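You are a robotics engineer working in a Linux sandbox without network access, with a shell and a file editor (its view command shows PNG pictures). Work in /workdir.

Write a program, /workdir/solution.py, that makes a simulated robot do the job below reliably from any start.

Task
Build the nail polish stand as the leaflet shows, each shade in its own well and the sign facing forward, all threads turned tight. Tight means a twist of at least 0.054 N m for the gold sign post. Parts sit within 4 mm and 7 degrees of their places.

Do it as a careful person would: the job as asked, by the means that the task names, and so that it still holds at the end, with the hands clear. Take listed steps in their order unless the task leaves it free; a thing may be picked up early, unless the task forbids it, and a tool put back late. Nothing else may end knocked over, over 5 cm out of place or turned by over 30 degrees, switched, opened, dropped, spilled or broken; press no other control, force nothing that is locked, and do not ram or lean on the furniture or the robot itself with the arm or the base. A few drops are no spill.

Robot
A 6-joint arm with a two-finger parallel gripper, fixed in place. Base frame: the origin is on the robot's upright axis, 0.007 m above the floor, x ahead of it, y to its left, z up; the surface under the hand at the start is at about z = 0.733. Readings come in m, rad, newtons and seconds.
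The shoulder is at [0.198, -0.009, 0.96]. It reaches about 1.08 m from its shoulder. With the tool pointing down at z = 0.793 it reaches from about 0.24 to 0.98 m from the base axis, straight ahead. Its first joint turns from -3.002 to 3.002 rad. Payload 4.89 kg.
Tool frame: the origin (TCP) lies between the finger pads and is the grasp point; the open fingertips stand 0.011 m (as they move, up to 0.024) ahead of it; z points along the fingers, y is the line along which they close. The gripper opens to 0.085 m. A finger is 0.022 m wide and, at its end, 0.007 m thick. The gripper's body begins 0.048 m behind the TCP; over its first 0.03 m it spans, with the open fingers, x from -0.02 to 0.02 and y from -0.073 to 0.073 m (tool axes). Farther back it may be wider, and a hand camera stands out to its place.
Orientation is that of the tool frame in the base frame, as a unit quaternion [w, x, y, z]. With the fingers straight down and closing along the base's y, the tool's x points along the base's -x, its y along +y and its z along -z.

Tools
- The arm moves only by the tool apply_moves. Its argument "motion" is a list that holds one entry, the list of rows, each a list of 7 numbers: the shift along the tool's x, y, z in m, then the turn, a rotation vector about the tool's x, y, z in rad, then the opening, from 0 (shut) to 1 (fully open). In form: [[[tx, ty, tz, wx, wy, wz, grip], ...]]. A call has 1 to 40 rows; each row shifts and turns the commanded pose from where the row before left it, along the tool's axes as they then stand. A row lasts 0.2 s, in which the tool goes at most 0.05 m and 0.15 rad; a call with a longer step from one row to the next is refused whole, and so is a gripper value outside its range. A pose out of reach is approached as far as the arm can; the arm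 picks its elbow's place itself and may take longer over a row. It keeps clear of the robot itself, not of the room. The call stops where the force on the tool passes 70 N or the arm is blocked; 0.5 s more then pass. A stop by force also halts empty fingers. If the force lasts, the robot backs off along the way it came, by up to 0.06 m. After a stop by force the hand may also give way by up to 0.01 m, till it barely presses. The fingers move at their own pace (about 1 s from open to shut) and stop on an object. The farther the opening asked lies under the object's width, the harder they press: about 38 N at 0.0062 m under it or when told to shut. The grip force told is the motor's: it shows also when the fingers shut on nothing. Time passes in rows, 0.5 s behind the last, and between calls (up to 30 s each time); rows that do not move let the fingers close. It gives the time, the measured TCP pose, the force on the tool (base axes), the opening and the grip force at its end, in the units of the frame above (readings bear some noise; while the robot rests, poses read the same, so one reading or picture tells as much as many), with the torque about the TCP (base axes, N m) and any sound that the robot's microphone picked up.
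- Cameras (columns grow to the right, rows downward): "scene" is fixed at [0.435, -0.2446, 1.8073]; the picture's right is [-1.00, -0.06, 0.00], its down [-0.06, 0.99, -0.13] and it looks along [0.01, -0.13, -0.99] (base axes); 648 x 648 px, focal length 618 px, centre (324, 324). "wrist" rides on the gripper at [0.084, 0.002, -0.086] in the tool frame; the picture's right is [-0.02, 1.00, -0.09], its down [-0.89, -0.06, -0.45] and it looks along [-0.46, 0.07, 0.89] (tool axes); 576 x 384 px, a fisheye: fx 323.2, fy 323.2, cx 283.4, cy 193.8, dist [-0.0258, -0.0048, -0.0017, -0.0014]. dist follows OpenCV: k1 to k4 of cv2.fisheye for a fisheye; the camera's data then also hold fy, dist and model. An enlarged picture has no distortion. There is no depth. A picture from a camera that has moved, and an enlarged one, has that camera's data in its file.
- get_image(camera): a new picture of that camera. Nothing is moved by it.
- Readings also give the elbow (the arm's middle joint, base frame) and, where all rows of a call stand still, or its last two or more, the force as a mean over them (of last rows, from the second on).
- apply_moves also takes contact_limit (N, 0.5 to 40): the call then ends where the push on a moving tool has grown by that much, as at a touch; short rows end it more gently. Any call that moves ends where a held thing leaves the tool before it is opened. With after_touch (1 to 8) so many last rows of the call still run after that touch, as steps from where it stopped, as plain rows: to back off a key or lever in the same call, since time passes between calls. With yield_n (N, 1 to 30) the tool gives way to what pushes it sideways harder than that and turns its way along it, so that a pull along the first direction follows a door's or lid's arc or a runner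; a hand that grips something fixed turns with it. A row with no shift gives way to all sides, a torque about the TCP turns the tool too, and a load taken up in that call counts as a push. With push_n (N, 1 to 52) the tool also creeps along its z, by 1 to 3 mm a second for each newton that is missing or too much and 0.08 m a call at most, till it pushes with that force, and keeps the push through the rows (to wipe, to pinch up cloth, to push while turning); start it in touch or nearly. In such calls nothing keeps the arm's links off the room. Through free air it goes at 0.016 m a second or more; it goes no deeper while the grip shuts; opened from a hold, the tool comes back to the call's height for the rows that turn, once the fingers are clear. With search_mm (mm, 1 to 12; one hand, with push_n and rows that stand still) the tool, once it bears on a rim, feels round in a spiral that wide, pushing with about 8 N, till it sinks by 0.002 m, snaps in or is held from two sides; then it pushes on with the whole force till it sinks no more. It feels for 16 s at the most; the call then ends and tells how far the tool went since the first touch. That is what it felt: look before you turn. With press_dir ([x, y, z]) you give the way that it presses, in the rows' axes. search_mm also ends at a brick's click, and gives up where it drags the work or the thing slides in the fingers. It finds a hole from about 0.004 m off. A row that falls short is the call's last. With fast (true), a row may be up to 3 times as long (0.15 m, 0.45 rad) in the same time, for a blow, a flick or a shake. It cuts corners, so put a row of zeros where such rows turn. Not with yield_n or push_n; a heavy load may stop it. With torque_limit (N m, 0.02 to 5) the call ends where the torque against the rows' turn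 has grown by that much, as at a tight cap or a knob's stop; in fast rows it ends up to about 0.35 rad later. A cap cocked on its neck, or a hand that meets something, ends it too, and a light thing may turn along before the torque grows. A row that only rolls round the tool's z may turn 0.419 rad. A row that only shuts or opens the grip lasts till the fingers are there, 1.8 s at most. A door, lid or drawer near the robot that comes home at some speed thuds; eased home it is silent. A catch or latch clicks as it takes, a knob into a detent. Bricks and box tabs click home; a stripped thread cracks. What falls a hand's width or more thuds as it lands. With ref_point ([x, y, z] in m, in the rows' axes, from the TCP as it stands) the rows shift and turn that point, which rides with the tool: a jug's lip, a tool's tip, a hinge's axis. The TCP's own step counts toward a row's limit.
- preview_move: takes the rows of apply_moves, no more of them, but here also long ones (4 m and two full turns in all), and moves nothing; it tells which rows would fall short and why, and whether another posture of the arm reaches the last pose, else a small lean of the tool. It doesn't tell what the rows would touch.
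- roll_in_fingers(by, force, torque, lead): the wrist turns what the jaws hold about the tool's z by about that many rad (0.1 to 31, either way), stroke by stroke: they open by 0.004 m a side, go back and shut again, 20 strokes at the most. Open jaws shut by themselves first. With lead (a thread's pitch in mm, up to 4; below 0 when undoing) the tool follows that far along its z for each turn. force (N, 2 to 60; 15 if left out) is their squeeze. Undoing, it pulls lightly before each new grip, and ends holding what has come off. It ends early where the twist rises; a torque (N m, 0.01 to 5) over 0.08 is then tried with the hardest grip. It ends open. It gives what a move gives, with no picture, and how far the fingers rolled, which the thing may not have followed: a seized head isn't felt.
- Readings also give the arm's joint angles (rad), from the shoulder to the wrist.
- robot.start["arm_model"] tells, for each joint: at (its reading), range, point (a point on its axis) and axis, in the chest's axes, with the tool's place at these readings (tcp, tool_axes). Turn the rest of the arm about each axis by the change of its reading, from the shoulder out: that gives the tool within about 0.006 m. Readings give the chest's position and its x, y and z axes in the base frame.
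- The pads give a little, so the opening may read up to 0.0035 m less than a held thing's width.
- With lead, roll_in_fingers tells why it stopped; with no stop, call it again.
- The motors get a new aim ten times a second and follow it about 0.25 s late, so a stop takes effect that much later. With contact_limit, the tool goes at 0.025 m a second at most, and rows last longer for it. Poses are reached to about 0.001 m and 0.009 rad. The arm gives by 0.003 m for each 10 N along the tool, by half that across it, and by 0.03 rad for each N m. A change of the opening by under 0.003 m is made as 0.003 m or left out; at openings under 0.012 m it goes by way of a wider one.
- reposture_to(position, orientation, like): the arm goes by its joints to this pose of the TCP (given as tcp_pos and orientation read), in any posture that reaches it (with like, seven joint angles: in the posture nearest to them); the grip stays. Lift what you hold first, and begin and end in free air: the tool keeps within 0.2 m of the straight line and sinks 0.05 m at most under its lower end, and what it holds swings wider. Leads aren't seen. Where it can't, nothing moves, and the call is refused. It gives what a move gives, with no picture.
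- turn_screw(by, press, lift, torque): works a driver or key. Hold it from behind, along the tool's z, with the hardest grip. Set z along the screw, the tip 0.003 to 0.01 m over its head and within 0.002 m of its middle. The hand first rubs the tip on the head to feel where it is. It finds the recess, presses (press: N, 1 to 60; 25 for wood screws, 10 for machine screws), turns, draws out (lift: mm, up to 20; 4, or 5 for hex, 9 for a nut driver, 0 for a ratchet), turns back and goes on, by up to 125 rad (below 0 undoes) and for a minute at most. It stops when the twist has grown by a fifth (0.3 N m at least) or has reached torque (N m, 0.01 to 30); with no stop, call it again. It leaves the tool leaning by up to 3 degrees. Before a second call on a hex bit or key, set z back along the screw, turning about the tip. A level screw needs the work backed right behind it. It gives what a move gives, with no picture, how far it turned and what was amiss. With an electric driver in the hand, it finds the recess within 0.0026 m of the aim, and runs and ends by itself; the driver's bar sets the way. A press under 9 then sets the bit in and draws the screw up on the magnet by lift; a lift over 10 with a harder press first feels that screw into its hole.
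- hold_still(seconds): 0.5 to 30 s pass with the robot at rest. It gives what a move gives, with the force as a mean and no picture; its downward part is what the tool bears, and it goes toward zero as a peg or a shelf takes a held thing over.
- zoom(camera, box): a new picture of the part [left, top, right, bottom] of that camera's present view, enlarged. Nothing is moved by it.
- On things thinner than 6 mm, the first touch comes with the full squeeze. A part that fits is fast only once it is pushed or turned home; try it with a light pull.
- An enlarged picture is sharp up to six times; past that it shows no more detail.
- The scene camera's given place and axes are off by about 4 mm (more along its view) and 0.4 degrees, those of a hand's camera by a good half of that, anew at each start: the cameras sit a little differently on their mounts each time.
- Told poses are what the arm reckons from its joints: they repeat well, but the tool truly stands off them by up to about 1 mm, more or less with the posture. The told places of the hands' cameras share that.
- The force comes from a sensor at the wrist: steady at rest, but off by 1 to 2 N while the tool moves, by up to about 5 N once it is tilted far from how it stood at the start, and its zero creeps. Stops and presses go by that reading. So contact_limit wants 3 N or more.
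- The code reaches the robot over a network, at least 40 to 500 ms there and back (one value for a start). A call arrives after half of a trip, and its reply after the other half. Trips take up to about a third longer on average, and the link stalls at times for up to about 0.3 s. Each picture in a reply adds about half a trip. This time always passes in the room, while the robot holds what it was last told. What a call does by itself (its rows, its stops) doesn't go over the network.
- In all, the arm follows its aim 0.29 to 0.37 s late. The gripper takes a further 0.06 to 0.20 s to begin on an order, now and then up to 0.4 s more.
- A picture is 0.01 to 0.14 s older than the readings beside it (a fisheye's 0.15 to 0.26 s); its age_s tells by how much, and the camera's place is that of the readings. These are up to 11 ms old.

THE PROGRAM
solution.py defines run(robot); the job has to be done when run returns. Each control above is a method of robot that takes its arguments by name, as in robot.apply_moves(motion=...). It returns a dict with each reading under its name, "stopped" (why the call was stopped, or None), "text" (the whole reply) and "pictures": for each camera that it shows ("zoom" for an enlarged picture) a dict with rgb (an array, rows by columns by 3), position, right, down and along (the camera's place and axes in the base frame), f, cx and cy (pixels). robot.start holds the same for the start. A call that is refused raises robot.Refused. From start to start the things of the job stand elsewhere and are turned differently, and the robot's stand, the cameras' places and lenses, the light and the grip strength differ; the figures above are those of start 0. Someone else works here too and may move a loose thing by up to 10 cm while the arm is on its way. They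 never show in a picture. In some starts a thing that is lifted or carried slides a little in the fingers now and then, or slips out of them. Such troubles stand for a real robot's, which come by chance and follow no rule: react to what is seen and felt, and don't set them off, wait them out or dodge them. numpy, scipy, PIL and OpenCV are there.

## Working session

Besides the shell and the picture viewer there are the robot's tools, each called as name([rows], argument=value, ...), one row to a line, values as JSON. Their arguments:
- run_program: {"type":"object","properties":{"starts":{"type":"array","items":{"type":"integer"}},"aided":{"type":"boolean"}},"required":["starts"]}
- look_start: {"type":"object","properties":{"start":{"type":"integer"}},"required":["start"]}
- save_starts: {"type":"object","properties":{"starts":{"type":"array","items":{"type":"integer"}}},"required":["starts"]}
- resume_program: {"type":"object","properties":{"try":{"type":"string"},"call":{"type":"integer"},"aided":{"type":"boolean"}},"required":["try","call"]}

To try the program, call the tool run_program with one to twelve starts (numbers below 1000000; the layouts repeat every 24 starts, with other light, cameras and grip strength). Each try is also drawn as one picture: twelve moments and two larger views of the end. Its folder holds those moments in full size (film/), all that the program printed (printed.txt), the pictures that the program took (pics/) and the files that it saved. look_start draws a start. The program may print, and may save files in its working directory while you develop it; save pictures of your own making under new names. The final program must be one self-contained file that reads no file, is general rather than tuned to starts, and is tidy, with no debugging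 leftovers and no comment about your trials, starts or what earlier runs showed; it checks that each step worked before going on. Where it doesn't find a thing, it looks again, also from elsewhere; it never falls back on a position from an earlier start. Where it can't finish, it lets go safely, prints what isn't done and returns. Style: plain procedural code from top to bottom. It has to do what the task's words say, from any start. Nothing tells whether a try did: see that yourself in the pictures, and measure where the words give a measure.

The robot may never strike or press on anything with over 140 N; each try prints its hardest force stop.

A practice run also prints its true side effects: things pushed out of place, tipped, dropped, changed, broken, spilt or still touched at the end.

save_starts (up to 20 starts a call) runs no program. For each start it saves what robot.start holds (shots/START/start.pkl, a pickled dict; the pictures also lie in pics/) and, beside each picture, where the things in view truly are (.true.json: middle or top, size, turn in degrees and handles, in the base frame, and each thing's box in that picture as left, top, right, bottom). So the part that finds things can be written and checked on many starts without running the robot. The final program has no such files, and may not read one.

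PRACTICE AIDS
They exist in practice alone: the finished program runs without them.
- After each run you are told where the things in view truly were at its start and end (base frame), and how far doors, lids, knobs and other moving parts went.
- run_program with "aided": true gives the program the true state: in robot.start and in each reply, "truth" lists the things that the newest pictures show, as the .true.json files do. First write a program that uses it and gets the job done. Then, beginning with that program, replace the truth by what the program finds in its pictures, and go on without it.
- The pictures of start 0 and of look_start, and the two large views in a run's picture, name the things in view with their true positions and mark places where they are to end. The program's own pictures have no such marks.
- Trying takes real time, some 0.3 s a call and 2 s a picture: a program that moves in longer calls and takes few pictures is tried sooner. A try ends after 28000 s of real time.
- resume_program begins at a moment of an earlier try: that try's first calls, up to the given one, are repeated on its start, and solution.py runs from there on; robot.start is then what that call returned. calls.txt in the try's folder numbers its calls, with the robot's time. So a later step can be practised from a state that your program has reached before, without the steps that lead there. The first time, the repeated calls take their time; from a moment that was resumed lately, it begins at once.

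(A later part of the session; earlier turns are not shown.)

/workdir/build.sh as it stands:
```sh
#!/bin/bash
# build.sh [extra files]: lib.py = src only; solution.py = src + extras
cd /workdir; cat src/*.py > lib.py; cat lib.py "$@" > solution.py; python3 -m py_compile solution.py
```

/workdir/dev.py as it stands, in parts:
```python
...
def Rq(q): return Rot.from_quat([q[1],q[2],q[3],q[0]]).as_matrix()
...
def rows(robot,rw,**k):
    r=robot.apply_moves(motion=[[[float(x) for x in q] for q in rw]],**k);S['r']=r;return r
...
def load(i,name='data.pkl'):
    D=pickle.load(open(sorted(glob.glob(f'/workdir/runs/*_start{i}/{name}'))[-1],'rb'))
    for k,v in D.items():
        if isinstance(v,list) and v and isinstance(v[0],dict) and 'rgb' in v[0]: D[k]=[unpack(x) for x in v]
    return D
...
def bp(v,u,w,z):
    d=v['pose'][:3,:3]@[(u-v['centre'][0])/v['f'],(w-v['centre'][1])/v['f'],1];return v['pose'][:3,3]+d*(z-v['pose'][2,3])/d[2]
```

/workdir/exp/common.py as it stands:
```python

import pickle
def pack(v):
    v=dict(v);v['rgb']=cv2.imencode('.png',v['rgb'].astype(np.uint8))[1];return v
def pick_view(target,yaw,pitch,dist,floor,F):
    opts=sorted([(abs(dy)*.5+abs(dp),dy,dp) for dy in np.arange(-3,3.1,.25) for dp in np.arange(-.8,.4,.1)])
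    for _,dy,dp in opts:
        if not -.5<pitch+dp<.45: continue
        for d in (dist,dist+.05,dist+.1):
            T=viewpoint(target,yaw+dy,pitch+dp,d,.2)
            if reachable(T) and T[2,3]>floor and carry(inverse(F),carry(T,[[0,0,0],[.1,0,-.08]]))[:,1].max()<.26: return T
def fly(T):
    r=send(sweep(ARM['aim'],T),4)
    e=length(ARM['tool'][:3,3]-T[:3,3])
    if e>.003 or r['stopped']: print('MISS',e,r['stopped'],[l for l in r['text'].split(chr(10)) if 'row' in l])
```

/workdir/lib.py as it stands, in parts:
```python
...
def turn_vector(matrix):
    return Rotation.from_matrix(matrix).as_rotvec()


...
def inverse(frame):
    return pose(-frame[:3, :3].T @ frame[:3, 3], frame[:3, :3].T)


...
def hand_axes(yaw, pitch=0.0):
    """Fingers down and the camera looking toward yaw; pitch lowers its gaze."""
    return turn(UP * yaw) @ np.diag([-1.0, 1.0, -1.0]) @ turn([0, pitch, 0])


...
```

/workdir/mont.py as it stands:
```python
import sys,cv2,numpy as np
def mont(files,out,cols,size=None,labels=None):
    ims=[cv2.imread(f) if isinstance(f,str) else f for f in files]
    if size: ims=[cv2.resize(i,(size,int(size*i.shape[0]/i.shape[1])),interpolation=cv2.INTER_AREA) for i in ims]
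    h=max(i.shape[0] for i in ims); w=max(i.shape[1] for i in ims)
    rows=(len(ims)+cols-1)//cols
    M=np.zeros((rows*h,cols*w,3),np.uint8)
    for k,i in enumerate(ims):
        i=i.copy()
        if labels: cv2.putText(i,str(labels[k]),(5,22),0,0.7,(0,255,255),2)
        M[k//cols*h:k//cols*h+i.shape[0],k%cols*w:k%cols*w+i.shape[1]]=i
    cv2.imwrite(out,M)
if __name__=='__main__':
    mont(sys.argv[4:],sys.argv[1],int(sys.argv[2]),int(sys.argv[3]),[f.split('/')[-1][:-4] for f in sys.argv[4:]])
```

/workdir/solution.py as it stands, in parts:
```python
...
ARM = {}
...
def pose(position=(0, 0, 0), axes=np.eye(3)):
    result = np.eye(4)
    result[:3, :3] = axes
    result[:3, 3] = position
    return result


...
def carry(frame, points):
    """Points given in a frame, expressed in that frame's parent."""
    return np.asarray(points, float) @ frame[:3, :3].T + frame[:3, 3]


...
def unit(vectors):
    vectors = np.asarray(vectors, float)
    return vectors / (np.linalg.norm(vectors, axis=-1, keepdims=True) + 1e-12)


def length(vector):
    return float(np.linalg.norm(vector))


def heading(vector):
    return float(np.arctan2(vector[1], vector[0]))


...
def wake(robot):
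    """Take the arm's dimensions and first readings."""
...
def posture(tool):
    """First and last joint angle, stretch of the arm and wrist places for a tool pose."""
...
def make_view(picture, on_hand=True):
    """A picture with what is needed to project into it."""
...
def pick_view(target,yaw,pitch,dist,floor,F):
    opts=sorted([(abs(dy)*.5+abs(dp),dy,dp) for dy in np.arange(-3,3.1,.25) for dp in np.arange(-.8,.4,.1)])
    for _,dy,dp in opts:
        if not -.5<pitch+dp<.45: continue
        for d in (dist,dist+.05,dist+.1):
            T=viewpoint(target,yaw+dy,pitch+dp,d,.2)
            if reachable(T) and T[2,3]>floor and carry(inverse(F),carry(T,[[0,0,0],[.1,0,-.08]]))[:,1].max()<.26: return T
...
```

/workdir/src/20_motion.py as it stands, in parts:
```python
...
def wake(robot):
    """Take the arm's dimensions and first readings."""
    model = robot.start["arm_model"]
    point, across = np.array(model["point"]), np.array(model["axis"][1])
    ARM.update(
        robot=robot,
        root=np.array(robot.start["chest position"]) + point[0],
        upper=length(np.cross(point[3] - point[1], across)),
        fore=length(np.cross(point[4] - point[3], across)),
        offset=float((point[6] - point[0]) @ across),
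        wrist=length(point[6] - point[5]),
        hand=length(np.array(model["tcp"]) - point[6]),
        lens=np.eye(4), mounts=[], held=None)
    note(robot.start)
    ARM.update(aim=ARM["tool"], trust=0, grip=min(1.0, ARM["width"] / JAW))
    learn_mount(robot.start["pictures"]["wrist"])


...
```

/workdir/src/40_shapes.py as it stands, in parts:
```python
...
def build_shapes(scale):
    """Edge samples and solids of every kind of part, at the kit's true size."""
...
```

run_program(starts=[2,4,9,10,15,16,17,20,22,23])

```text
start 2: the program ran to its end; ended at 116 s after 54 calls; force stops 0; side effects: none; picture: runs/010_start2/film.png
truly, at the start (base frame, m): pink stepped side middle [0.244, -0.535, 0.794], turned -91.0 degrees; pink stepped side middle [0.243, -0.589, 0.794], turned -91.0 degrees; cream bottle rail middle [0.203, -0.348, 0.753], turned -9.0 degrees; cream bottle rail middle [0.208, -0.416, 0.753], turned -4.0 degrees; cream bottle rail middle [0.19, -0.677, 0.74], turned 4.0 degrees; red nail polish middle [0.605, -0.466, 0.779], turned 94.0 degrees; orange nail polish middle [0.491, -0.319, 0.779], turned -41.0 degrees; yellow nail polish middle [0.643, -0.312, 0.779], turned 11.0 degrees; pink nail polish middle [0.8, -0.401, 0.779], turned 130.0 degrees; green nail polish middle [0.77, -0.426, 0.779], turned 73.0 degrees; teal nail polish middle [0.819, -0.53, 0.779], turned 80.0 degrees; blue nail polish middle [0.426, -0.341, 0.779], turned 42.0 degrees; purple nail polish middle [0.803, -0.351, 0.779], turned -136.0 degrees; white nail polish middle [0.558, -0.365, 0.779], turned -25.0 degrees; grey nail polish middle [0.713, -0.471, 0.779], turned 119.0 degrees; brown nail polish middle [0.74, -0.323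, 0.779], turned -142.0 degrees
truly, at the end (base frame, m): pink stepped side middle [0.244, -0.535, 0.794], turned -91.0 degrees; pink stepped side middle [0.243, -0.589, 0.794], turned -91.0 degrees; cream bottle rail middle [0.203, -0.348, 0.753], turned -9.0 degrees; cream bottle rail middle [0.208, -0.416, 0.753], turned -4.0 degrees; cream bottle rail middle [0.19, -0.677, 0.74], turned 4.0 degrees; red nail polish middle [0.605, -0.466, 0.779], turned 94.0 degrees; orange nail polish middle [0.491, -0.319, 0.779], turned -41.0 degrees; yellow nail polish middle [0.643, -0.312, 0.779], turned 11.0 degrees; pink nail polish middle [0.8, -0.401, 0.779], turned 130.0 degrees; green nail polish middle [0.77, -0.426, 0.779], turned 73.0 degrees; teal nail polish middle [0.819, -0.53, 0.779], turned 80.0 degrees; blue nail polish middle [0.426, -0.341, 0.779], turned 42.0 degrees; purple nail polish middle [0.803, -0.351, 0.779], turned -136.0 degrees; white nail polish middle [0.558, -0.365, 0.779], turned -25.0 degrees; grey nail polish middle [0.713, -0.471, 0.779], turned 119.0 degrees; brown nail polish middle [0.74, -0.323, 0.779], turned -142.0 degrees
MISS 0.030149760906599505 None ["out of reach, approached as far as the arm can: row 15 (row 15: the arm would meet the robot's body; short by 0.02 m and 0.035 rad)"]
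MISS 0.03478195503901087 None ['out of reach, approached as far as the arm can: row 6 (row 6: joint 3 at its end (1 is at the shoulder); short by 0.005 m and 0.0 rad)']
MISS 0.13763069705878353 None ['out of reach, approached as far as the arm can: row 2 (row 2: joint 3 at its end (1 is at the shoulder); short by 0.021 m and 0.052 rad)']
MISS 0.03052260688531088 None ['out of reach, approached as far as the arm can: row 10 (row 10: joint 3 at its end (1 is at the shoulder); short by 0.021 m and 0.0 rad)']

start 4: the program ran to its end; ended at 103 s after 54 calls; force stops 0; side effects: none; picture: runs/010_start4/film.png
truly, at the start (base frame, m): pink stepped side middle [0.081, -0.527, 0.811], turned -97.0 degrees; pink stepped side middle [0.071, -0.56, 0.811], turned -106.0 degrees; cream bottle rail middle [0.057, -0.32, 0.769], turned -4.0 degrees; cream bottle rail middle [0.074, -0.388, 0.769], turned 2.0 degrees; cream bottle rail middle [0.05, -0.465, 0.769], turned -8.0 degrees; red nail polish middle [0.415, -0.372, 0.796], turned -91.0 degrees; orange nail polish middle [0.326, -0.328, 0.796], turned 89.0 degrees; yellow nail polish middle [0.674, -0.523, 0.796], turned -4.0 degrees; pink nail polish middle [0.689, -0.439, 0.796], turned 85.0 degrees; green nail polish middle [0.607, -0.507, 0.796], turned 45.0 degrees; teal nail polish middle [0.445, -0.35, 0.796], turned 105.0 degrees; blue nail polish middle [0.478, -0.527, 0.796], turned -115.0 degrees; purple nail polish middle [0.545, -0.38, 0.796], turned -109.0 degrees; white nail polish middle [0.452, -0.399, 0.796], turned 63.0 degrees; grey nail polish middle [0.232, -0.347, 0.796], turned 98.0 degrees; brown nail polish middle [0.579, -0.351, 0.796], turned -40.0 degrees
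truly, at the end (base frame, m): pink stepped side middle [0.081, -0.527, 0.811], turned -97.0 degrees; pink stepped side middle [0.071, -0.56, 0.811], turned -106.0 degrees; cream bottle rail middle [0.057, -0.32, 0.769], turned -4.0 degrees; cream bottle rail middle [0.074, -0.388, 0.769], turned 2.0 degrees; cream bottle rail middle [0.05, -0.465, 0.769], turned -8.0 degrees; red nail polish middle [0.415, -0.372, 0.796], turned -91.0 degrees; orange nail polish middle [0.326, -0.328, 0.796], turned 89.0 degrees; yellow nail polish middle [0.674, -0.523, 0.796], turned -4.0 degrees; pink nail polish middle [0.689, -0.439, 0.796], turned 85.0 degrees; green nail polish middle [0.607, -0.507, 0.796], turned 45.0 degrees; teal nail polish middle [0.445, -0.35, 0.796], turned 105.0 degrees; blue nail polish middle [0.478, -0.527, 0.796], turned -115.0 degrees; purple nail polish middle [0.545, -0.38, 0.796], turned -109.0 degrees; white nail polish middle [0.452, -0.399, 0.796], turned 63.0 degrees; grey nail polish middle [0.232, -0.347, 0.796], turned 98.0 degrees; brown nail polish middle [0.579, -0.351, 0.796], turned -40.0 degrees
MISS 0.15117333757582005 None ["out of reach, approached as far as the arm can: row 10 (row 10: the arm would meet the robot's body; short by 0.005 m and 0.017 rad)"]
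MISS 0.0944375296109122 None ["out of reach, approached as far as the arm can: row 1 (row 1: the arm would meet the robot's body; short by 0.008 m and 0.017 rad)"]
MISS 0.1466151568666325 None ["out of reach, approached as far as the arm can: row 3 (row 3: the arm would meet the robot's body; short by 0.005 m and 0.0 rad)"]
MISS 0.09369151101784647 None ["out of reach, approached as far as the arm can: row 2 (row 2: the arm would meet the robot's body; short by 0.005 m and 0.087 rad)"]
MISS 0.04044280068724596 None ["out of reach, approached as far as the arm can: row 9 (row 9: the arm would meet the robot's body; short by 0.011 m and 0.0 rad)"]

start 9: the program ran to its end; ended at 107 s after 54 calls; force stops 0; side effects: none; picture: runs/010_start9/film.png
truly, at the start (base frame, m): pink stepped side middle [0.489, -0.308, 0.797], turned -46.0 degrees; pink stepped side middle [0.529, -0.348, 0.797], turned -46.0 degrees; cream bottle rail middle [0.32, -0.186, 0.755], turned 45.0 degrees; cream bottle rail middle [0.356, -0.234, 0.755], turned 42.0 degrees; cream bottle rail middle [0.428, -0.469, 0.755], turned -42.0 degrees; red nail polish middle [0.508, -0.063, 0.782], turned 167.0 degrees; orange nail polish middle [0.681, 0.091, 0.782], turned 93.0 degrees; yellow nail polish middle [0.75, 0.242, 0.782], turned -171.0 degrees; pink nail polish middle [0.512, 0.03, 0.782], turned 7.0 degrees; green nail polish middle [0.779, 0.18, 0.782], turned 92.0 degrees; teal nail polish middle [0.617, 0.135, 0.782], turned -88.0 degrees; blue nail polish middle [0.73, 0.045, 0.782], turned 32.0 degrees; purple nail polish middle [0.872, 0.119, 0.782], turned -6.0 degrees; white nail polish middle [0.582, 0.006, 0.782], turned 21.0 degrees; grey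 nail polish middle [0.47, -0.038, 0.782], turned 114.0 degrees; brown nail polish middle [0.854, 0.069, 0.782], turned 156.0 degrees
truly, at the end (base frame, m): pink stepped side middle [0.489, -0.308, 0.797], turned -46.0 degrees; pink stepped side middle [0.529, -0.348, 0.797], turned -46.0 degrees; cream bottle rail middle [0.32, -0.186, 0.755], turned 45.0 degrees; cream bottle rail middle [0.356, -0.234, 0.755], turned 42.0 degrees; cream bottle rail middle [0.428, -0.469, 0.755], turned -42.0 degrees; red nail polish middle [0.508, -0.063, 0.782], turned 167.0 degrees; orange nail polish middle [0.681, 0.091, 0.782], turned 93.0 degrees; pink nail polish middle [0.512, 0.03, 0.782], turned 7.0 degrees; green nail polish middle [0.779, 0.18, 0.782], turned 92.0 degrees; teal nail polish middle [0.617, 0.135, 0.782], turned -88.0 degrees; blue nail polish middle [0.73, 0.045, 0.782], turned 32.0 degrees; purple nail polish middle [0.872, 0.119, 0.782], turned -6.0 degrees; brown nail polish middle [0.854, 0.069, 0.782], turned 156.0 degrees; black nail polish middle [0.655, 0.176, 0.782], turned 111.0 degrees; pink header sign middle [0.823, -0.166, 0.761], turned -156.0 degrees; gold sign post middle [0.415, -0.385, 0.834], turned -19.0 degrees

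start 10: the program ran to its end; ended at 133 s after 54 calls; force stops 0; side effects: none; picture: runs/010_start10/film.png
truly, at the start (base frame, m): pink stepped side middle [0.158, -0.676, 0.796], turned -88.0 degrees; pink stepped side middle [0.146, -0.713, 0.796], turned -83.0 degrees; cream bottle rail middle [0.096, -0.467, 0.754], turned 2.0 degrees; cream bottle rail middle [0.134, -0.543, 0.754], turned 179.0 degrees; cream bottle rail middle [0.119, -0.611, 0.754], turned 2.0 degrees; red nail polish middle [0.634, -0.435, 0.781], turned 34.0 degrees; orange nail polish middle [0.395, -0.434, 0.781], turned -169.0 degrees; yellow nail polish middle [0.544, -0.509, 0.781], turned 151.0 degrees; pink nail polish middle [0.353, -0.45, 0.781], turned -177.0 degrees; green nail polish middle [0.763, -0.539, 0.781], turned -45.0 degrees; teal nail polish middle [0.558, -0.598, 0.781], turned -127.0 degrees; blue nail polish middle [0.663, -0.612, 0.781], turned -143.0 degrees; purple nail polish middle [0.583, -0.43, 0.781], turned 12.0 degrees; white nail polish middle [0.711, -0.66, 0.781], turned -148.0 degrees; grey nail polish middle [0.419, -0.51, 0.781], turned -129.0 degrees; brown nail polish middle [0.721, -0.528, 0.781], turned 132.0 degrees
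truly, at the end (base frame, m): pink stepped side middle [0.158, -0.676, 0.796], turned -88.0 degrees; pink stepped side middle [0.146, -0.713, 0.796], turned -83.0 degrees; cream bottle rail middle [0.096, -0.467, 0.754], turned 2.0 degrees; cream bottle rail middle [0.134, -0.543, 0.754], turned 179.0 degrees; cream bottle rail middle [0.119, -0.611, 0.754], turned 2.0 degrees; red nail polish middle [0.634, -0.435, 0.781], turned 34.0 degrees; orange nail polish middle [0.395, -0.434, 0.781], turned -169.0 degrees; yellow nail polish middle [0.544, -0.509, 0.781], turned 151.0 degrees; pink nail polish middle [0.353, -0.45, 0.781], turned -177.0 degrees; green nail polish middle [0.763, -0.539, 0.781], turned -45.0 degrees; teal nail polish middle [0.558, -0.598, 0.781], turned -127.0 degrees; blue nail polish middle [0.663, -0.612, 0.781], turned -143.0 degrees; purple nail polish middle [0.583, -0.43, 0.781], turned 12.0 degrees; white nail polish middle [0.711, -0.66, 0.781], turned -148.0 degrees; grey nail polish middle [0.419, -0.51, 0.781], turned -129.0 degrees; brown nail polish middle [0.721, -0.528, 0.781], turned 132.0 degrees
MISS 0.05832719682903729 None ['out of reach, approached as far as the arm can: row 6 (row 6: joint 3 at its end (1 is at the shoulder); short by 0.028 m and 0.0 rad)']
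MISS 0.09819596408803433 None ['out of reach, approached as far as the arm can: row 3 (row 3: joint 3 at its end (1 is at the shoulder); short by 0.025 m and 0.087 rad)']
MISS 0.012384621474028728 None ["out of reach, approached as far as the arm can: row 9 (row 9: the arm would meet the robot's body; short by 0.01 m and 0.0 rad)"]
MISS 0.01779614439393862 None ['out of reach, approached as far as the arm can: row 10 (row 10: joint 3 at its end (1 is at the shoulder); short by 0.008 m and 0.0 rad)']

start 15: the program ran to its end; ended at 116 s after 54 calls; force stops 0; side effects: none; picture: runs/010_start15/film.png
truly, at the start (base frame, m): pink stepped side middle [0.52, 0.126, 0.802], turned -4.0 degrees; pink stepped side middle [0.573, 0.123, 0.802], turned -4.0 degrees; cream bottle rail middle [0.325, 0.103, 0.762], turned 87.0 degrees; cream bottle rail middle [0.388, 0.108, 0.762], turned 94.0 degrees; cream bottle rail middle [0.577, -0.095, 0.756], turned 139.0 degrees; red nail polish middle [0.295, 0.468, 0.775], turned 38.0 degrees; orange nail polish middle [0.398, 0.706, 0.787], turned -163.0 degrees; yellow nail polish middle [0.56, 0.665, 0.787], turned -178.0 degrees; pink nail polish middle [0.488, 0.529, 0.787], turned 119.0 degrees; green nail polish middle [0.364, 0.446, 0.787], turned -134.0 degrees; teal nail polish middle [0.294, 0.419, 0.775], turned -91.0 degrees; blue nail polish middle [0.321, 0.308, 0.787], turned -94.0 degrees; purple nail polish middle [0.402, 0.506, 0.787], turned 45.0 degrees; white nail polish middle [0.343, 0.529, 0.787], turned 166.0 degrees; grey nail polish middle [0.348, 0.734, 0.775], turned 112.0 degrees; brown nail polish middle [0.338, 0.611, 0.787], turned -93.0 degrees
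truly, at the end (base frame, m): pink stepped side middle [0.52, 0.126, 0.802], turned -4.0 degrees; pink stepped side middle [0.573, 0.123, 0.802], turned -4.0 degrees; cream bottle rail middle [0.325, 0.103, 0.762], turned 87.0 degrees; cream bottle rail middle [0.388, 0.108, 0.762], turned 94.0 degrees; cream bottle rail middle [0.577, -0.095, 0.756], turned 139.0 degrees; red nail polish middle [0.295, 0.468, 0.775], turned 38.0 degrees; orange nail polish middle [0.398, 0.706, 0.787], turned -163.0 degrees; yellow nail polish middle [0.56, 0.665, 0.787], turned -178.0 degrees; pink nail polish middle [0.488, 0.529, 0.787], turned 119.0 degrees; green nail polish middle [0.364, 0.446, 0.787], turned -134.0 degrees; teal nail polish middle [0.294, 0.419, 0.775], turned -91.0 degrees; blue nail polish middle [0.321, 0.308, 0.787], turned -94.0 degrees; purple nail polish middle [0.402, 0.506, 0.787], turned 45.0 degrees; white nail polish middle [0.343, 0.529, 0.787], turned 166.0 degrees; grey nail polish middle [0.348, 0.734, 0.775], turned 112.0 degrees; brown nail polish middle [0.338, 0.611, 0.787], turned -93.0 degrees
MISS 0.006981883518725566 None ['out of reach, approached as far as the arm can: row 8 (row 8: joint 3 at its end (1 is at the shoulder); short by 0.007 m and 0.0 rad)']
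MISS 0.10793702358278259 None ['out of reach, approached as far as the arm can: row 3 (row 3: joint 3 at its end (1 is at the shoulder); short by 0.027 m and 0.07 rad)']

start 16: the program ran to its end; ended at 106 s after 54 calls; force stops 0; side effects: none; picture: runs/010_start16/film.png
truly, at the start (base frame, m): pink stepped side middle [0.297, -0.572, 0.814], turned -91.0 degrees; pink stepped side middle [0.297, -0.629, 0.814], turned -91.0 degrees; cream bottle rail middle [0.266, -0.36, 0.771], turned 0.0 degrees; cream bottle rail middle [0.249, -0.447, 0.771], turned 3.0 degrees; cream bottle rail middle [0.275, -0.522, 0.771], turned -6.0 degrees; red nail polish middle [0.752, -0.385, 0.799], turned 58.0 degrees; orange nail polish middle [0.489, -0.353, 0.799], turned -40.0 degrees; yellow nail polish middle [0.668, -0.469, 0.799], turned -35.0 degrees; pink nail polish middle [0.698, -0.569, 0.799], turned -27.0 degrees; green nail polish middle [0.577, -0.407, 0.799], turned -20.0 degrees; teal nail polish middle [0.565, -0.36, 0.799], turned -57.0 degrees; blue nail polish middle [0.879, -0.567, 0.799], turned -108.0 degrees; purple nail polish middle [0.878, -0.353, 0.799], turned 21.0 degrees; white nail polish middle [0.792, -0.359, 0.799], turned -119.0 degrees; grey nail polish middle [0.811, -0.406, 0.799], turned 35.0 degrees; brown nail polish middle [0.882, -0.426, 0.799], turned -132.0 degrees
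truly, at the end (base frame, m): pink stepped side middle [0.297, -0.572, 0.814], turned -91.0 degrees; pink stepped side middle [0.297, -0.629, 0.814], turned -91.0 degrees; cream bottle rail middle [0.266, -0.36, 0.771], turned 0.0 degrees; cream bottle rail middle [0.249, -0.447, 0.771], turned 3.0 degrees; cream bottle rail middle [0.275, -0.522, 0.771], turned -6.0 degrees; red nail polish middle [0.752, -0.385, 0.799], turned 58.0 degrees; orange nail polish middle [0.489, -0.353, 0.799], turned -40.0 degrees; yellow nail polish middle [0.668, -0.469, 0.799], turned -35.0 degrees; pink nail polish middle [0.698, -0.569, 0.799], turned -27.0 degrees; green nail polish middle [0.577, -0.407, 0.799], turned -20.0 degrees; teal nail polish middle [0.565, -0.36, 0.799], turned -57.0 degrees; blue nail polish middle [0.879, -0.567, 0.799], turned -108.0 degrees; purple nail polish middle [0.878, -0.353, 0.799], turned 21.0 degrees; white nail polish middle [0.792, -0.359, 0.799], turned -119.0 degrees; grey nail polish middle [0.811, -0.406, 0.799], turned 35.0 degrees; brown nail polish middle [0.882, -0.426, 0.799], turned -132.0 degrees
MISS 0.08762983779271336 None ['out of reach, approached as far as the arm can: row 5 (row 5: joint 3 at its end (1 is at the shoulder); short by 0.009 m and 0.0 rad)']
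MISS 0.12463905613914278 None ['out of reach, approached as far as the arm can: row 2 (row 2: joint 3 at its end (1 is at the shoulder); short by 0.012 m and 0.035 rad)']
MISS 0.07472228399460604 None ['out of reach, approached as far as the arm can: row 7 (row 7: joint 3 at its end (1 is at the shoulder); short by 0.019 m and 0.0 rad)']

start 17: the program ran to its end; ended at 110 s after 54 calls; force stops 0; side effects: none; picture: runs/010_start17/film.png
truly, at the start (base frame, m): pink stepped side middle [0.233, -0.691, 0.807], turned -85.0 degrees; pink stepped side middle [0.244, -0.732, 0.807], turned -85.0 degrees; cream bottle rail middle [0.195, -0.453, 0.765], turned -10.0 degrees; cream bottle rail middle [0.174, -0.536, 0.765], turned -172.0 degrees; cream bottle rail middle [0.208, -0.619, 0.765], turned -7.0 degrees; red nail polish middle [0.673, -0.514, 0.792], turned -99.0 degrees; orange nail polish middle [0.622, -0.565, 0.792], turned 22.0 degrees; yellow nail polish middle [0.744, -0.413, 0.792], turned 155.0 degrees; pink nail polish middle [0.69, -0.598, 0.792], turned 100.0 degrees; green nail polish middle [0.607, -0.529, 0.792], turned -92.0 degrees; teal nail polish middle [0.512, -0.491, 0.792], turned -77.0 degrees; blue nail polish middle [0.821, -0.594, 0.792], turned -84.0 degrees; purple nail polish middle [0.385, -0.504, 0.792], turned -76.0 degrees; white nail polish middle [0.595, -0.445, 0.792], turned -8.0 degrees; grey nail polish middle [0.407, -0.449, 0.792], turned 67.0 degrees; brown nail polish middle [0.754, -0.487, 0.792], turned 61.0 degrees
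truly, at the end (base frame, m): pink stepped side middle [0.233, -0.691, 0.807], turned -85.0 degrees; pink stepped side middle [0.244, -0.732, 0.807], turned -85.0 degrees; cream bottle rail middle [0.195, -0.453, 0.765], turned -10.0 degrees; cream bottle rail middle [0.174, -0.536, 0.765], turned -172.0 degrees; cream bottle rail middle [0.208, -0.619, 0.765], turned -7.0 degrees; red nail polish middle [0.673, -0.514, 0.792], turned -99.0 degrees; orange nail polish middle [0.622, -0.565, 0.792], turned 22.0 degrees; yellow nail polish middle [0.744, -0.413, 0.792], turned 155.0 degrees; pink nail polish middle [0.69, -0.598, 0.792], turned 100.0 degrees; green nail polish middle [0.607, -0.529, 0.792], turned -92.0 degrees; teal nail polish middle [0.512, -0.491, 0.792], turned -77.0 degrees; blue nail polish middle [0.821, -0.594, 0.792], turned -84.0 degrees; purple nail polish middle [0.385, -0.504, 0.792], turned -76.0 degrees; white nail polish middle [0.595, -0.445, 0.792], turned -8.0 degrees; grey nail polish middle [0.407, -0.449, 0.792], turned 67.0 degrees; brown nail polish middle [0.754, -0.487, 0.792], turned 61.0 degrees
MISS 0.00325889464446827 None []
MISS 0.0039608999594629435 None []
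MISS 0.11926485413536653 None ['out of reach, approached as far as the arm can: row 4 (row 4: joint 3 at its end (1 is at the shoulder); short by 0.016 m and 0.0 rad)']
MISS 0.11843648673688055 None ['out of reach, approached as far as the arm can: row 2 (row 2: joint 3 at its end (1 is at the shoulder); short by 0.012 m and 0.035 rad)']
MISS 0.10672129034595072 None ['out of reach, approached as far as the arm can: row 7 (row 7: joint 3 at its end (1 is at the shoulder); short by 0.023 m and 0.0 rad)']
MISS 0.1242527133124781 None ['out of reach, approached as far as the arm can: row 6 (row 6: joint 3 at its end (1 is at the shoulder); short by 0.005 m and 0.07 rad)']

start 20: the program ran to its end; ended at 104 s after 54 calls; force stops 0; side effects: none; picture: runs/010_start20/film.png
truly, at the start (base frame, m): pink stepped side middle [0.156, -0.524, 0.8], turned -87.0 degrees; pink stepped side middle [0.159, -0.58, 0.8], turned -87.0 degrees; cream bottle rail middle [0.099, -0.324, 0.759], turned -178.0 degrees; cream bottle rail middle [0.113, -0.394, 0.759], turned 1.0 degrees; cream bottle rail middle [0.107, -0.468, 0.759], turned 9.0 degrees; red nail polish middle [0.293, -0.347, 0.785], turned -125.0 degrees; orange nail polish middle [0.686, -0.424, 0.785], turned 95.0 degrees; yellow nail polish middle [0.641, -0.336, 0.785], turned 107.0 degrees; pink nail polish middle [0.418, -0.344, 0.785], turned 130.0 degrees; green nail polish middle [0.744, -0.503, 0.785], turned -105.0 degrees; teal nail polish middle [0.354, -0.32, 0.785], turned -48.0 degrees; blue nail polish middle [0.288, -0.31, 0.785], turned 52.0 degrees; purple nail polish middle [0.585, -0.504, 0.785], turned -112.0 degrees; white nail polish middle [0.575, -0.321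, 0.785], turned -18.0 degrees; grey nail polish middle [0.583, -0.279, 0.785], turned 131.0 degrees; brown nail polish middle [0.711, -0.351, 0.785], turned 143.0 degrees
truly, at the end (base frame, m): pink stepped side middle [0.156, -0.524, 0.8], turned -87.0 degrees; pink stepped side middle [0.159, -0.58, 0.8], turned -87.0 degrees; cream bottle rail middle [0.099, -0.324, 0.759], turned -178.0 degrees; cream bottle rail middle [0.113, -0.394, 0.759], turned 1.0 degrees; cream bottle rail middle [0.107, -0.468, 0.759], turned 9.0 degrees; red nail polish middle [0.293, -0.347, 0.785], turned -125.0 degrees; orange nail polish middle [0.686, -0.424, 0.785], turned 95.0 degrees; yellow nail polish middle [0.641, -0.336, 0.785], turned 107.0 degrees; pink nail polish middle [0.418, -0.344, 0.785], turned 130.0 degrees; green nail polish middle [0.744, -0.503, 0.785], turned -105.0 degrees; teal nail polish middle [0.354, -0.32, 0.785], turned -48.0 degrees; blue nail polish middle [0.288, -0.31, 0.785], turned 52.0 degrees; purple nail polish middle [0.585, -0.504, 0.785], turned -112.0 degrees; white nail polish middle [0.575, -0.321, 0.785], turned -18.0 degrees; grey nail polish middle [0.583, -0.279, 0.785], turned 131.0 degrees; brown nail polish middle [0.711, -0.351, 0.785], turned 143.0 degrees
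MISS 0.021841906383565073 None ["out of reach, approached as far as the arm can: row 14 (row 14: the arm would meet the robot's body; short by 0.012 m and 0.017 rad)"]

start 22: the program ran to its end; ended at 118 s after 54 calls; force stops 0; side effects: none; picture: runs/010_start22/film.png
truly, at the start (base frame, m): pink stepped side middle [0.314, -0.513, 0.795], turned -90.0 degrees; pink stepped side middle [0.298, -0.586, 0.795], turned -87.0 degrees; cream bottle rail middle [0.263, -0.32, 0.753], turned -1.0 degrees; cream bottle rail middle [0.261, -0.383, 0.753], turned 0.0 degrees; cream bottle rail middle [0.258, -0.456, 0.753], turned 7.0 degrees; red nail polish middle [0.868, -0.286, 0.78], turned -160.0 degrees; orange nail polish middle [0.929, -0.305, 0.767], turned 59.0 degrees; yellow nail polish middle [0.697, -0.312, 0.78], turned -42.0 degrees; pink nail polish middle [0.682, -0.419, 0.78], turned -22.0 degrees; green nail polish middle [0.902, -0.367, 0.78], turned 86.0 degrees; teal nail polish middle [0.736, -0.495, 0.78], turned 165.0 degrees; blue nail polish middle [0.482, -0.31, 0.78], turned -75.0 degrees; purple nail polish middle [0.434, -0.35, 0.78], turned 97.0 degrees; white nail polish middle [0.615, -0.286, 0.78], turned -61.0 degrees; grey nail polish middle [0.927, -0.48, 0.767], turned 53.0 degrees; brown nail polish middle [0.762, -0.282, 0.78], turned 170.0 degrees
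truly, at the end (base frame, m): pink stepped side middle [0.314, -0.513, 0.795], turned -90.0 degrees; pink stepped side middle [0.298, -0.586, 0.795], turned -87.0 degrees; cream bottle rail middle [0.263, -0.32, 0.753], turned -1.0 degrees; cream bottle rail middle [0.261, -0.383, 0.753], turned 0.0 degrees; cream bottle rail middle [0.258, -0.456, 0.753], turned 7.0 degrees; red nail polish middle [0.868, -0.286, 0.78], turned -160.0 degrees; orange nail polish middle [0.929, -0.305, 0.767], turned 59.0 degrees; yellow nail polish middle [0.697, -0.312, 0.78], turned -42.0 degrees; pink nail polish middle [0.682, -0.419, 0.78], turned -22.0 degrees; green nail polish middle [0.902, -0.367, 0.78], turned 86.0 degrees; teal nail polish middle [0.736, -0.495, 0.78], turned 165.0 degrees; blue nail polish middle [0.482, -0.31, 0.78], turned -75.0 degrees; purple nail polish middle [0.434, -0.35, 0.78], turned 97.0 degrees; white nail polish middle [0.615, -0.286, 0.78], turned -61.0 degrees; grey nail polish middle [0.927, -0.48, 0.767], turned 53.0 degrees; brown nail polish middle [0.762, -0.282, 0.78], turned 170.0 degrees
MISS 0.11970487164060085 None ['out of reach, approached as far as the arm can: row 5 (row 5: joint 3 at its end (1 is at the shoulder); short by 0.01 m and 0.017 rad)']
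MISS 0.12966231938593648 None ['out of reach, approached as far as the arm can: row 2 (row 2: joint 3 at its end (1 is at the shoulder); short by 0.012 m and 0.035 rad)']
MISS 0.059670783935641736 None ['out of reach, approached as far as the arm can: row 7 (row 7: joint 3 at its end (1 is at the shoulder); short by 0.005 m and 0.0 rad)']
MISS 0.11515849350344574 None ['out of reach, approached as far as the arm can: row 4 (row 4: joint 3 at its end (1 is at the shoulder); short by 0.004 m and 0.07 rad)']

start 23: the program ran to its end; ended at 102 s after 54 calls; force stops 0; side effects: none; picture: runs/010_start23/film.png
truly, at the start (base frame, m): pink stepped side middle [0.208, -0.518, 0.793], turned -93.0 degrees; pink stepped side middle [0.206, -0.572, 0.793], turned -93.0 degrees; cream bottle rail middle [0.182, -0.32, 0.752], turned -2.0 degrees; cream bottle rail middle [0.152, -0.378, 0.752], turned -3.0 degrees; cream bottle rail middle [0.159, -0.454, 0.752], turned -2.0 degrees; red nail polish middle [0.786, -0.483, 0.779], turned -31.0 degrees; orange nail polish middle [0.551, -0.358, 0.779], turned -102.0 degrees; yellow nail polish middle [0.757, -0.413, 0.779], turned -72.0 degrees; pink nail polish middle [0.673, -0.293, 0.766], turned 92.0 degrees; green nail polish middle [0.362, -0.352, 0.779], turned 103.0 degrees; teal nail polish middle [0.506, -0.344, 0.779], turned -95.0 degrees; blue nail polish middle [0.645, -0.337, 0.779], turned -140.0 degrees; purple nail polish middle [0.566, -0.512, 0.779], turned 93.0 degrees; white nail polish middle [0.786, -0.568, 0.779], turned -123.0 degrees; grey nail polish middle [0.409, -0.315, 0.779], turned -90.0 degrees; brown nail polish middle [0.501, -0.284, 0.766], turned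 144.0 degrees
truly, at the end (base frame, m): pink stepped side middle [0.208, -0.518, 0.793], turned -93.0 degrees; pink stepped side middle [0.206, -0.572, 0.793], turned -93.0 degrees; cream bottle rail middle [0.182, -0.32, 0.752], turned -2.0 degrees; cream bottle rail middle [0.152, -0.378, 0.752], turned -3.0 degrees; cream bottle rail middle [0.159, -0.454, 0.752], turned -2.0 degrees; red nail polish middle [0.786, -0.483, 0.779], turned -31.0 degrees; orange nail polish middle [0.551, -0.358, 0.779], turned -102.0 degrees; yellow nail polish middle [0.757, -0.413, 0.779], turned -72.0 degrees; pink nail polish middle [0.673, -0.293, 0.766], turned 92.0 degrees; green nail polish middle [0.362, -0.352, 0.779], turned 103.0 degrees; teal nail polish middle [0.506, -0.344, 0.779], turned -95.0 degrees; blue nail polish middle [0.645, -0.337, 0.779], turned -140.0 degrees; purple nail polish middle [0.566, -0.512, 0.779], turned 93.0 degrees; white nail polish middle [0.786, -0.568, 0.779], turned -123.0 degrees; grey nail polish middle [0.409, -0.315, 0.779], turned -90.0 degrees; brown nail polish middle [0.501, -0.284, 0.766], turned 144.0 degrees
MISS 0.0640215723678021 None ["out of reach, approached as far as the arm can: row 12 (row 12: the arm would meet the robot's body; short by 0.006 m and 0.017 rad)"]
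MISS 0.010336685759302003 None ['out of reach, approached as far as the arm can: row 9 (row 9: joint 3 at its end (1 is at the shoulder); short by 0.01 m and 0.0 rad)']
MISS 0.1202651813456231 None ['out of reach, approached as far as the arm can: row 2 (row 2: joint 3 at its end (1 is at the shoulder); short by 0.011 m and 0.017 rad)']
MISS 0.014646781147565744 None ["out of reach, approached as far as the arm can: row 8 (row 8: the arm would meet the robot's body; short by 0.005 m and 0.0 rad)"]
MISS 0.08595974216735774 None ["out of reach, approached as far as the arm can: row 2 (row 2: the arm would meet the robot's body; short by 0.005 m and 0.087 rad)"]
```

```bash
cd /workdir; cat >> dev.py <<'E'
STARTS=[0,1,2,4,9,10,15,16,17,20,22,23]
def fake(D):
    import lib,types
    lib.wake(types.SimpleNamespace(start=D['start']))
E
cat > tmp/t.py <<'E'
import sys;sys.path.insert(0,'/workdir')
from dev import *
from solution import *
D=load(1);fake(D)
print({k:ARM[k] for k in ('root','upper','fore','offset','wrist','hand')})
print(posture(pose([0.7464,-0.4527,1.0813],Rq([-0.048,0.741,0.668,0.056]))))
for i in (4,2,20,23,10):
    D=load(i);fake(D);F=D['F'];rear=heading(F[:3,1]);Ts=[]
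    for dy,p in [(0,.25),(0,-.3),(1.4,-.2),(2.3,.2),(-1.2,-.2),(-2.3,.2),(-.7,.4)]: Ts.append(pick_view(F[:3,3],rear+dy,p,.36,1.01,F))
    for dy,p,Y,Xs in [(0,.15,-.13,(.4,.2,0,-.2,-.38)),(0,-.2,.12,(-.38,-.2,0,.2,.4)),(-1.4,-.1,-.02,(.42,.25,0,-.25)),(1.4,-.1,-.02,(-.38,-.2,0,.25))]:
        for X in Xs: Ts.append(pick_view(carry(F,[X,Y,0]),rear+dy,p,.42,1.02,F))
    for k,(T,v) in enumerate(zip(Ts,D['cal']+D['survey'])):
        if length(T[:3,3]-v['tool'][:3,3])>.008:
            a=posture(v['tool']);print(i,k,'waist %.2f stretch %.3f target %.3f'%(a['waist'],a['stretch'],posture(T)['stretch']),a['links'].round(2).tolist())
sc=make_view(load(0)['start']['pictures']['scene'],False);print('mast',bp(sc,645,477,.8))
sc=make_view(pickle.load(open('shots/3/start.pkl','rb'))['pictures']['scene'],False);s9=make_view(load(9)['start']['pictures']['scene'],False)
def tri(*a):
    A=0;b=0
    for v,u,w in a:
        d=unit(bp(v,u,w,0)-v['pose'][:3,3]);M=np.eye(3)-np.outer(d,d);A=A+M;b=b+M@v['pose'][:3,3]
    return np.linalg.solve(A,b)
print(tri((sc,353,1138-648),(s9,275,1105-648)),tri((sc,357,870-648),(s9,270,868-648)),tri((sc,363,790-648),(s9,273,815-648)))
E
python3 tmp/t.py
```

```text
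Traceback (most recent call last):
  File "/workdir/tmp/t.py", line 5, in <module>
    print({k:ARM[k] for k in ('root','upper','fore','offset','wrist','hand')})
             ~~~^^^
KeyError: 'root'
```

```bash
cd /workdir; sed -i 's/^from solution import \*/from lib import *\nexec(open("exp\/common.py").read())/' tmp/t.py; python3 tmp/t.py
```

```text
{'root': array([ 0.06  , -0.0001,  0.9599]), 'upper': 0.4249985296939425, 'fore': 0.3920492872180503, 'offset': 0.13385905000000006, 'wrist': 0.14131004918263954, 'hand': 0.14210014074588384}
{'waist': np.float64(-0.767198285046152), 'radius': 0.8315713607128287, 'skew': np.float64(0.11807068550239151), 'roll': np.float64(0.9018848472994396), 'stretch': 0.8974497360649385, 'links': array([[ 0.7437, -0.4734,  1.2219],
       [ 0.6424, -0.3757,  1.2343],
       [ 0.5495, -0.4721,  1.2343]])}
4 7 waist -1.99 stretch 0.476 target 0.440 [[0.01, -0.44, 1.19], [0.07, -0.31, 1.23], [-0.06, -0.26, 1.23]]
4 8 waist -1.99 stretch 0.476 target 0.433 [[0.01, -0.44, 1.19], [0.07, -0.31, 1.23], [-0.06, -0.26, 1.23]]
4 16 waist -1.93 stretch 0.455 target 0.473 [[0.03, -0.46, 1.2], [0.08, -0.33, 1.17], [-0.05, -0.29, 1.17]]
4 17 waist -1.92 stretch 0.455 target 0.435 [[0.03, -0.46, 1.2], [0.08, -0.33, 1.17], [-0.05, -0.29, 1.17]]
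4 24 waist -1.98 stretch 0.491 target 0.496 [[0.0, -0.47, 1.21], [0.06, -0.34, 1.21], [-0.06, -0.29, 1.21]]
2 7 waist -1.87 stretch 0.446 target 0.436 [[0.08, -0.39, 1.22], [0.12, -0.26, 1.24], [-0.01, -0.22, 1.24]]
2 11 waist -0.63 stretch 0.898 target 0.935 [[0.8, -0.38, 1.22], [0.69, -0.29, 1.24], [0.61, -0.4, 1.24]]
2 12 waist -0.64 stretch 0.899 target 0.967 [[0.8, -0.38, 1.22], [0.69, -0.3, 1.23], [0.61, -0.41, 1.23]]
2 20 waist -0.73 stretch 0.898 target 0.931 [[0.76, -0.45, 1.21], [0.66, -0.36, 1.22], [0.57, -0.46, 1.22]]
20 7 waist -1.99 stretch 0.492 target 0.484 [[0.01, -0.44, 1.23], [0.07, -0.31, 1.25], [-0.05, -0.26, 1.25]]
23 7 waist -1.91 stretch 0.472 target 0.443 [[0.05, -0.42, 1.22], [0.1, -0.29, 1.25], [-0.03, -0.24, 1.25]]
23 11 waist -0.70 stretch 0.896 target 0.909 [[0.77, -0.42, 1.22], [0.67, -0.33, 1.24], [0.58, -0.44, 1.24]]
23 12 waist -0.71 stretch 0.900 target 0.945 [[0.77, -0.43, 1.22], [0.67, -0.34, 1.23], [0.58, -0.44, 1.23]]
23 16 waist -1.95 stretch 0.481 target 0.481 [[0.02, -0.47, 1.22], [0.07, -0.34, 1.19], [-0.06, -0.29, 1.19]]
23 17 waist -1.95 stretch 0.481 target 0.443 [[0.02, -0.47, 1.22], [0.07, -0.34, 1.19], [-0.06, -0.29, 1.19]]
10 11 waist -0.85 stretch 0.894 target 0.945 [[0.7, -0.52, 1.23], [0.6, -0.42, 1.24], [0.5, -0.51, 1.24]]
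10 12 waist -0.85 stretch 0.901 target 0.952 [[0.71, -0.53, 1.22], [0.61, -0.43, 1.23], [0.51, -0.51, 1.23]]
10 16 waist -1.88 stretch 0.676 target 0.677 [[-0.01, -0.65, 1.22], [0.03, -0.52, 1.19], [-0.09, -0.48, 1.19]]
10 20 waist -0.91 stretch 0.898 target 0.914 [[0.67, -0.57, 1.23], [0.58, -0.46, 1.23], [0.48, -0.54, 1.23]]
mast [-0.0823 -0.1662  0.8   ]
[-0.096  -0.1748  0.8029] [-0.0918 -0.1723  1.4211] [-0.0863 -0.1835  1.5485]
```

```bash
cd /workdir; python3 - <<'E'
s=open('src/20_motion.py').read()
s=s.replace('wrist=length(point[6] - point[5]),','wrist=abs((point[6] - point[5]) @ model["axis"][5]),').replace('hand=length(np.array(model["tcp"]) - point[6]),','hand=abs((model["tcp"] - point[5]) @ model["axis"][6]),')
open('src/20_motion.py','w').write(s)
E
cat > exp/mast.py <<'E'
import re
def run(robot):
    wake(robot);build_shapes(.965)
    out=open('mast.txt','w')
    for pitch,yw in ((0,0),(-.4,0),(.4,0),(-.4,-1.57),(0,1.57)):
      for z in (.77,.9,1.0,1.1,1.2):
        res=[]
        for r in (.28,.33,.4,.5,.6,.7):
            def P(w):
                R=hand_axes(w+yw,pitch);h=w+np.arcsin(ARM['offset']/r)
                return pose([*(ARM['root'][:2]+r*np.array([np.cos(h),np.sin(h)])+.242*R[:2,2]),z],R)
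            ws=np.r_[-1.,-1.3,-1.5,np.arange(-1.6,-2.15,-.02)];last=ARM['aim'];rows=[]
            for w in ws:
                s=inverse(last)@P(w);last=P(w);rows.append([*map(float,s[:3,3]),*map(float,turn_vector(s[:3,:3])),.4])
            t=robot.preview_move(motion=[rows])['text'];m=re.search(r'row (\d+): ([^;]*)',t)
            res.append('%.2f%s'%(ws[int(m.group(1))-1],'' if 'body' in m.group(2) else ' '+m.group(2)[:25]) if m else 'ok')
        print(pitch,yw,z,res,file=out,flush=True)
E
./build.sh exp/mast.py
```

```text
(no output)
```

run_program(starts=[4])

```text
start 4: the program ran to its end; ended at 15 s after 150 calls; force stops 0; side effects: none; picture: runs/011_start4/film.png
truly, at the start (base frame, m): pink stepped side middle [0.081, -0.527, 0.811], turned -97.0 degrees; pink stepped side middle [0.071, -0.56, 0.811], turned -106.0 degrees; cream bottle rail middle [0.057, -0.32, 0.769], turned -4.0 degrees; cream bottle rail middle [0.074, -0.388, 0.769], turned 2.0 degrees; cream bottle rail middle [0.05, -0.465, 0.769], turned -8.0 degrees; red nail polish middle [0.415, -0.372, 0.796], turned -91.0 degrees; orange nail polish middle [0.326, -0.328, 0.796], turned 89.0 degrees; yellow nail polish middle [0.674, -0.523, 0.796], turned -4.0 degrees; pink nail polish middle [0.689, -0.439, 0.796], turned 85.0 degrees; green nail polish middle [0.607, -0.507, 0.796], turned 45.0 degrees; teal nail polish middle [0.445, -0.35, 0.796], turned 105.0 degrees; blue nail polish middle [0.478, -0.527, 0.796], turned -115.0 degrees; purple nail polish middle [0.545, -0.38, 0.796], turned -109.0 degrees; white nail polish middle [0.452, -0.399, 0.796], turned 63.0 degrees; grey nail polish middle [0.232, -0.347, 0.796], turned 98.0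 degrees; brown nail polish middle [0.579, -0.351, 0.796], turned -40.0 degrees
truly, at the end (base frame, m): pink stepped side middle [0.081, -0.527, 0.811], turned -97.0 degrees; pink stepped side middle [0.071, -0.56, 0.811], turned -106.0 degrees; cream bottle rail middle [0.057, -0.32, 0.769], turned -4.0 degrees; cream bottle rail middle [0.074, -0.388, 0.769], turned 2.0 degrees; cream bottle rail middle [0.05, -0.465, 0.769], turned -8.0 degrees; red nail polish middle [0.415, -0.372, 0.796], turned -91.0 degrees; orange nail polish middle [0.326, -0.328, 0.796], turned 89.0 degrees; yellow nail polish middle [0.674, -0.523, 0.796], turned -4.0 degrees; pink nail polish middle [0.689, -0.439, 0.796], turned 85.0 degrees; green nail polish middle [0.607, -0.507, 0.796], turned 45.0 degrees; teal nail polish middle [0.445, -0.35, 0.796], turned 105.0 degrees; blue nail polish middle [0.478, -0.527, 0.796], turned -115.0 degrees; purple nail polish middle [0.545, -0.38, 0.796], turned -109.0 degrees; white nail polish middle [0.452, -0.399, 0.796], turned 63.0 degrees; grey nail polish middle [0.232, -0.347, 0.796], turned 98.0 degrees; brown nail polish middle [0.579, -0.351, 0.796], turned -40.0 degrees
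```

```bash
cd /workdir; cat $(ls -d runs/*|tail -1)/mast.txt
```

```text
0 0 0.77 ['-2.10', '-1.88', '-1.92', '-1.92', '-1.98', '-2.08']
0 0 0.9 ['-2.06', '-1.92', '-1.88', '-2.02', '-1.92', '-1.98']
0 0 1.0 ['-2.06', '-1.92', '-1.86', '-2.02', '-1.94', '-1.96']
0 0 1.1 ['-2.06', '-1.92', '-1.86', '-2.02', '-2.00', '-1.94']
0 0 1.2 ['-1.60', '-1.66', '-1.84', '-2.02', '-1.98', '-1.96']
-0.4 0 0.77 ['-1.00', '-1.86', '-1.92', '-1.98', '-2.06', 'ok']
-0.4 0 0.9 ['-2.02', '-1.90', '-1.90', '-1.96', '-1.94', '-2.02']
-0.4 0 1.0 ['-2.02', '-1.92', '-1.88', '-2.02', '-1.92', '-1.98']
-0.4 0 1.1 ['-2.00', '-1.92', '-1.88', '-2.02', '-1.94', '-1.96']
-0.4 0 1.2 ['-2.00', '-1.92', '-1.88', '-2.02', '-1.96', '-1.96']
0.4 0 0.77 ['-1.50', '-1.50', '-1.92', '-1.90', '-1.98', '-2.08']
0.4 0 0.9 ['-2.02', '-1.92', '-1.88', '-2.02', '-1.92', '-1.98']
0.4 0 1.0 ['-2.02', '-1.92', '-1.88', '-2.02', '-1.94', '-1.96']
0.4 0 1.1 ['-2.02', '-1.92', '-1.88', '-2.02', '-1.96', '-1.96']
0.4 0 1.2 ['-1.50', '-1.50', '-1.66', '-1.94', '-1.94', '-1.98']
-0.4 -1.57 0.77 ['-1.30', '-1.50', '-1.92', '-1.92', '-2.00', '-2.12']
-0.4 -1.57 0.9 ['-2.06', '-1.92', '-1.88', '-2.02', '-1.92', '-1.98']
-0.4 -1.57 1.0 ['-2.06', '-1.92', '-1.88', '-2.02', '-1.92', '-1.96']
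-0.4 -1.57 1.1 ['-2.06', '-1.92', '-1.86', '-2.02', '-1.98', '-1.94']
-0.4 -1.57 1.2 ['-1.78', '-1.88', '-1.86', '-2.02', '-1.98', '-1.96']
0 1.57 0.77 ['-1.68', '-1.88', '-1.92', '-1.92', '-1.98', '-2.10']
0 1.57 0.9 ['-2.06', '-1.92', '-1.88', '-2.02', '-1.92', '-1.98']
0 1.57 1.0 ['-2.06', '-1.92', '-1.86', '-2.02', '-1.94', '-1.96']
0 1.57 1.1 ['-2.06', '-1.92', '-1.86', '-2.02', '-2.00', '-1.94']
0 1.57 1.2 ['-1.60', '-1.66', '-1.84', '-2.02', '-1.98', '-1.96']
```

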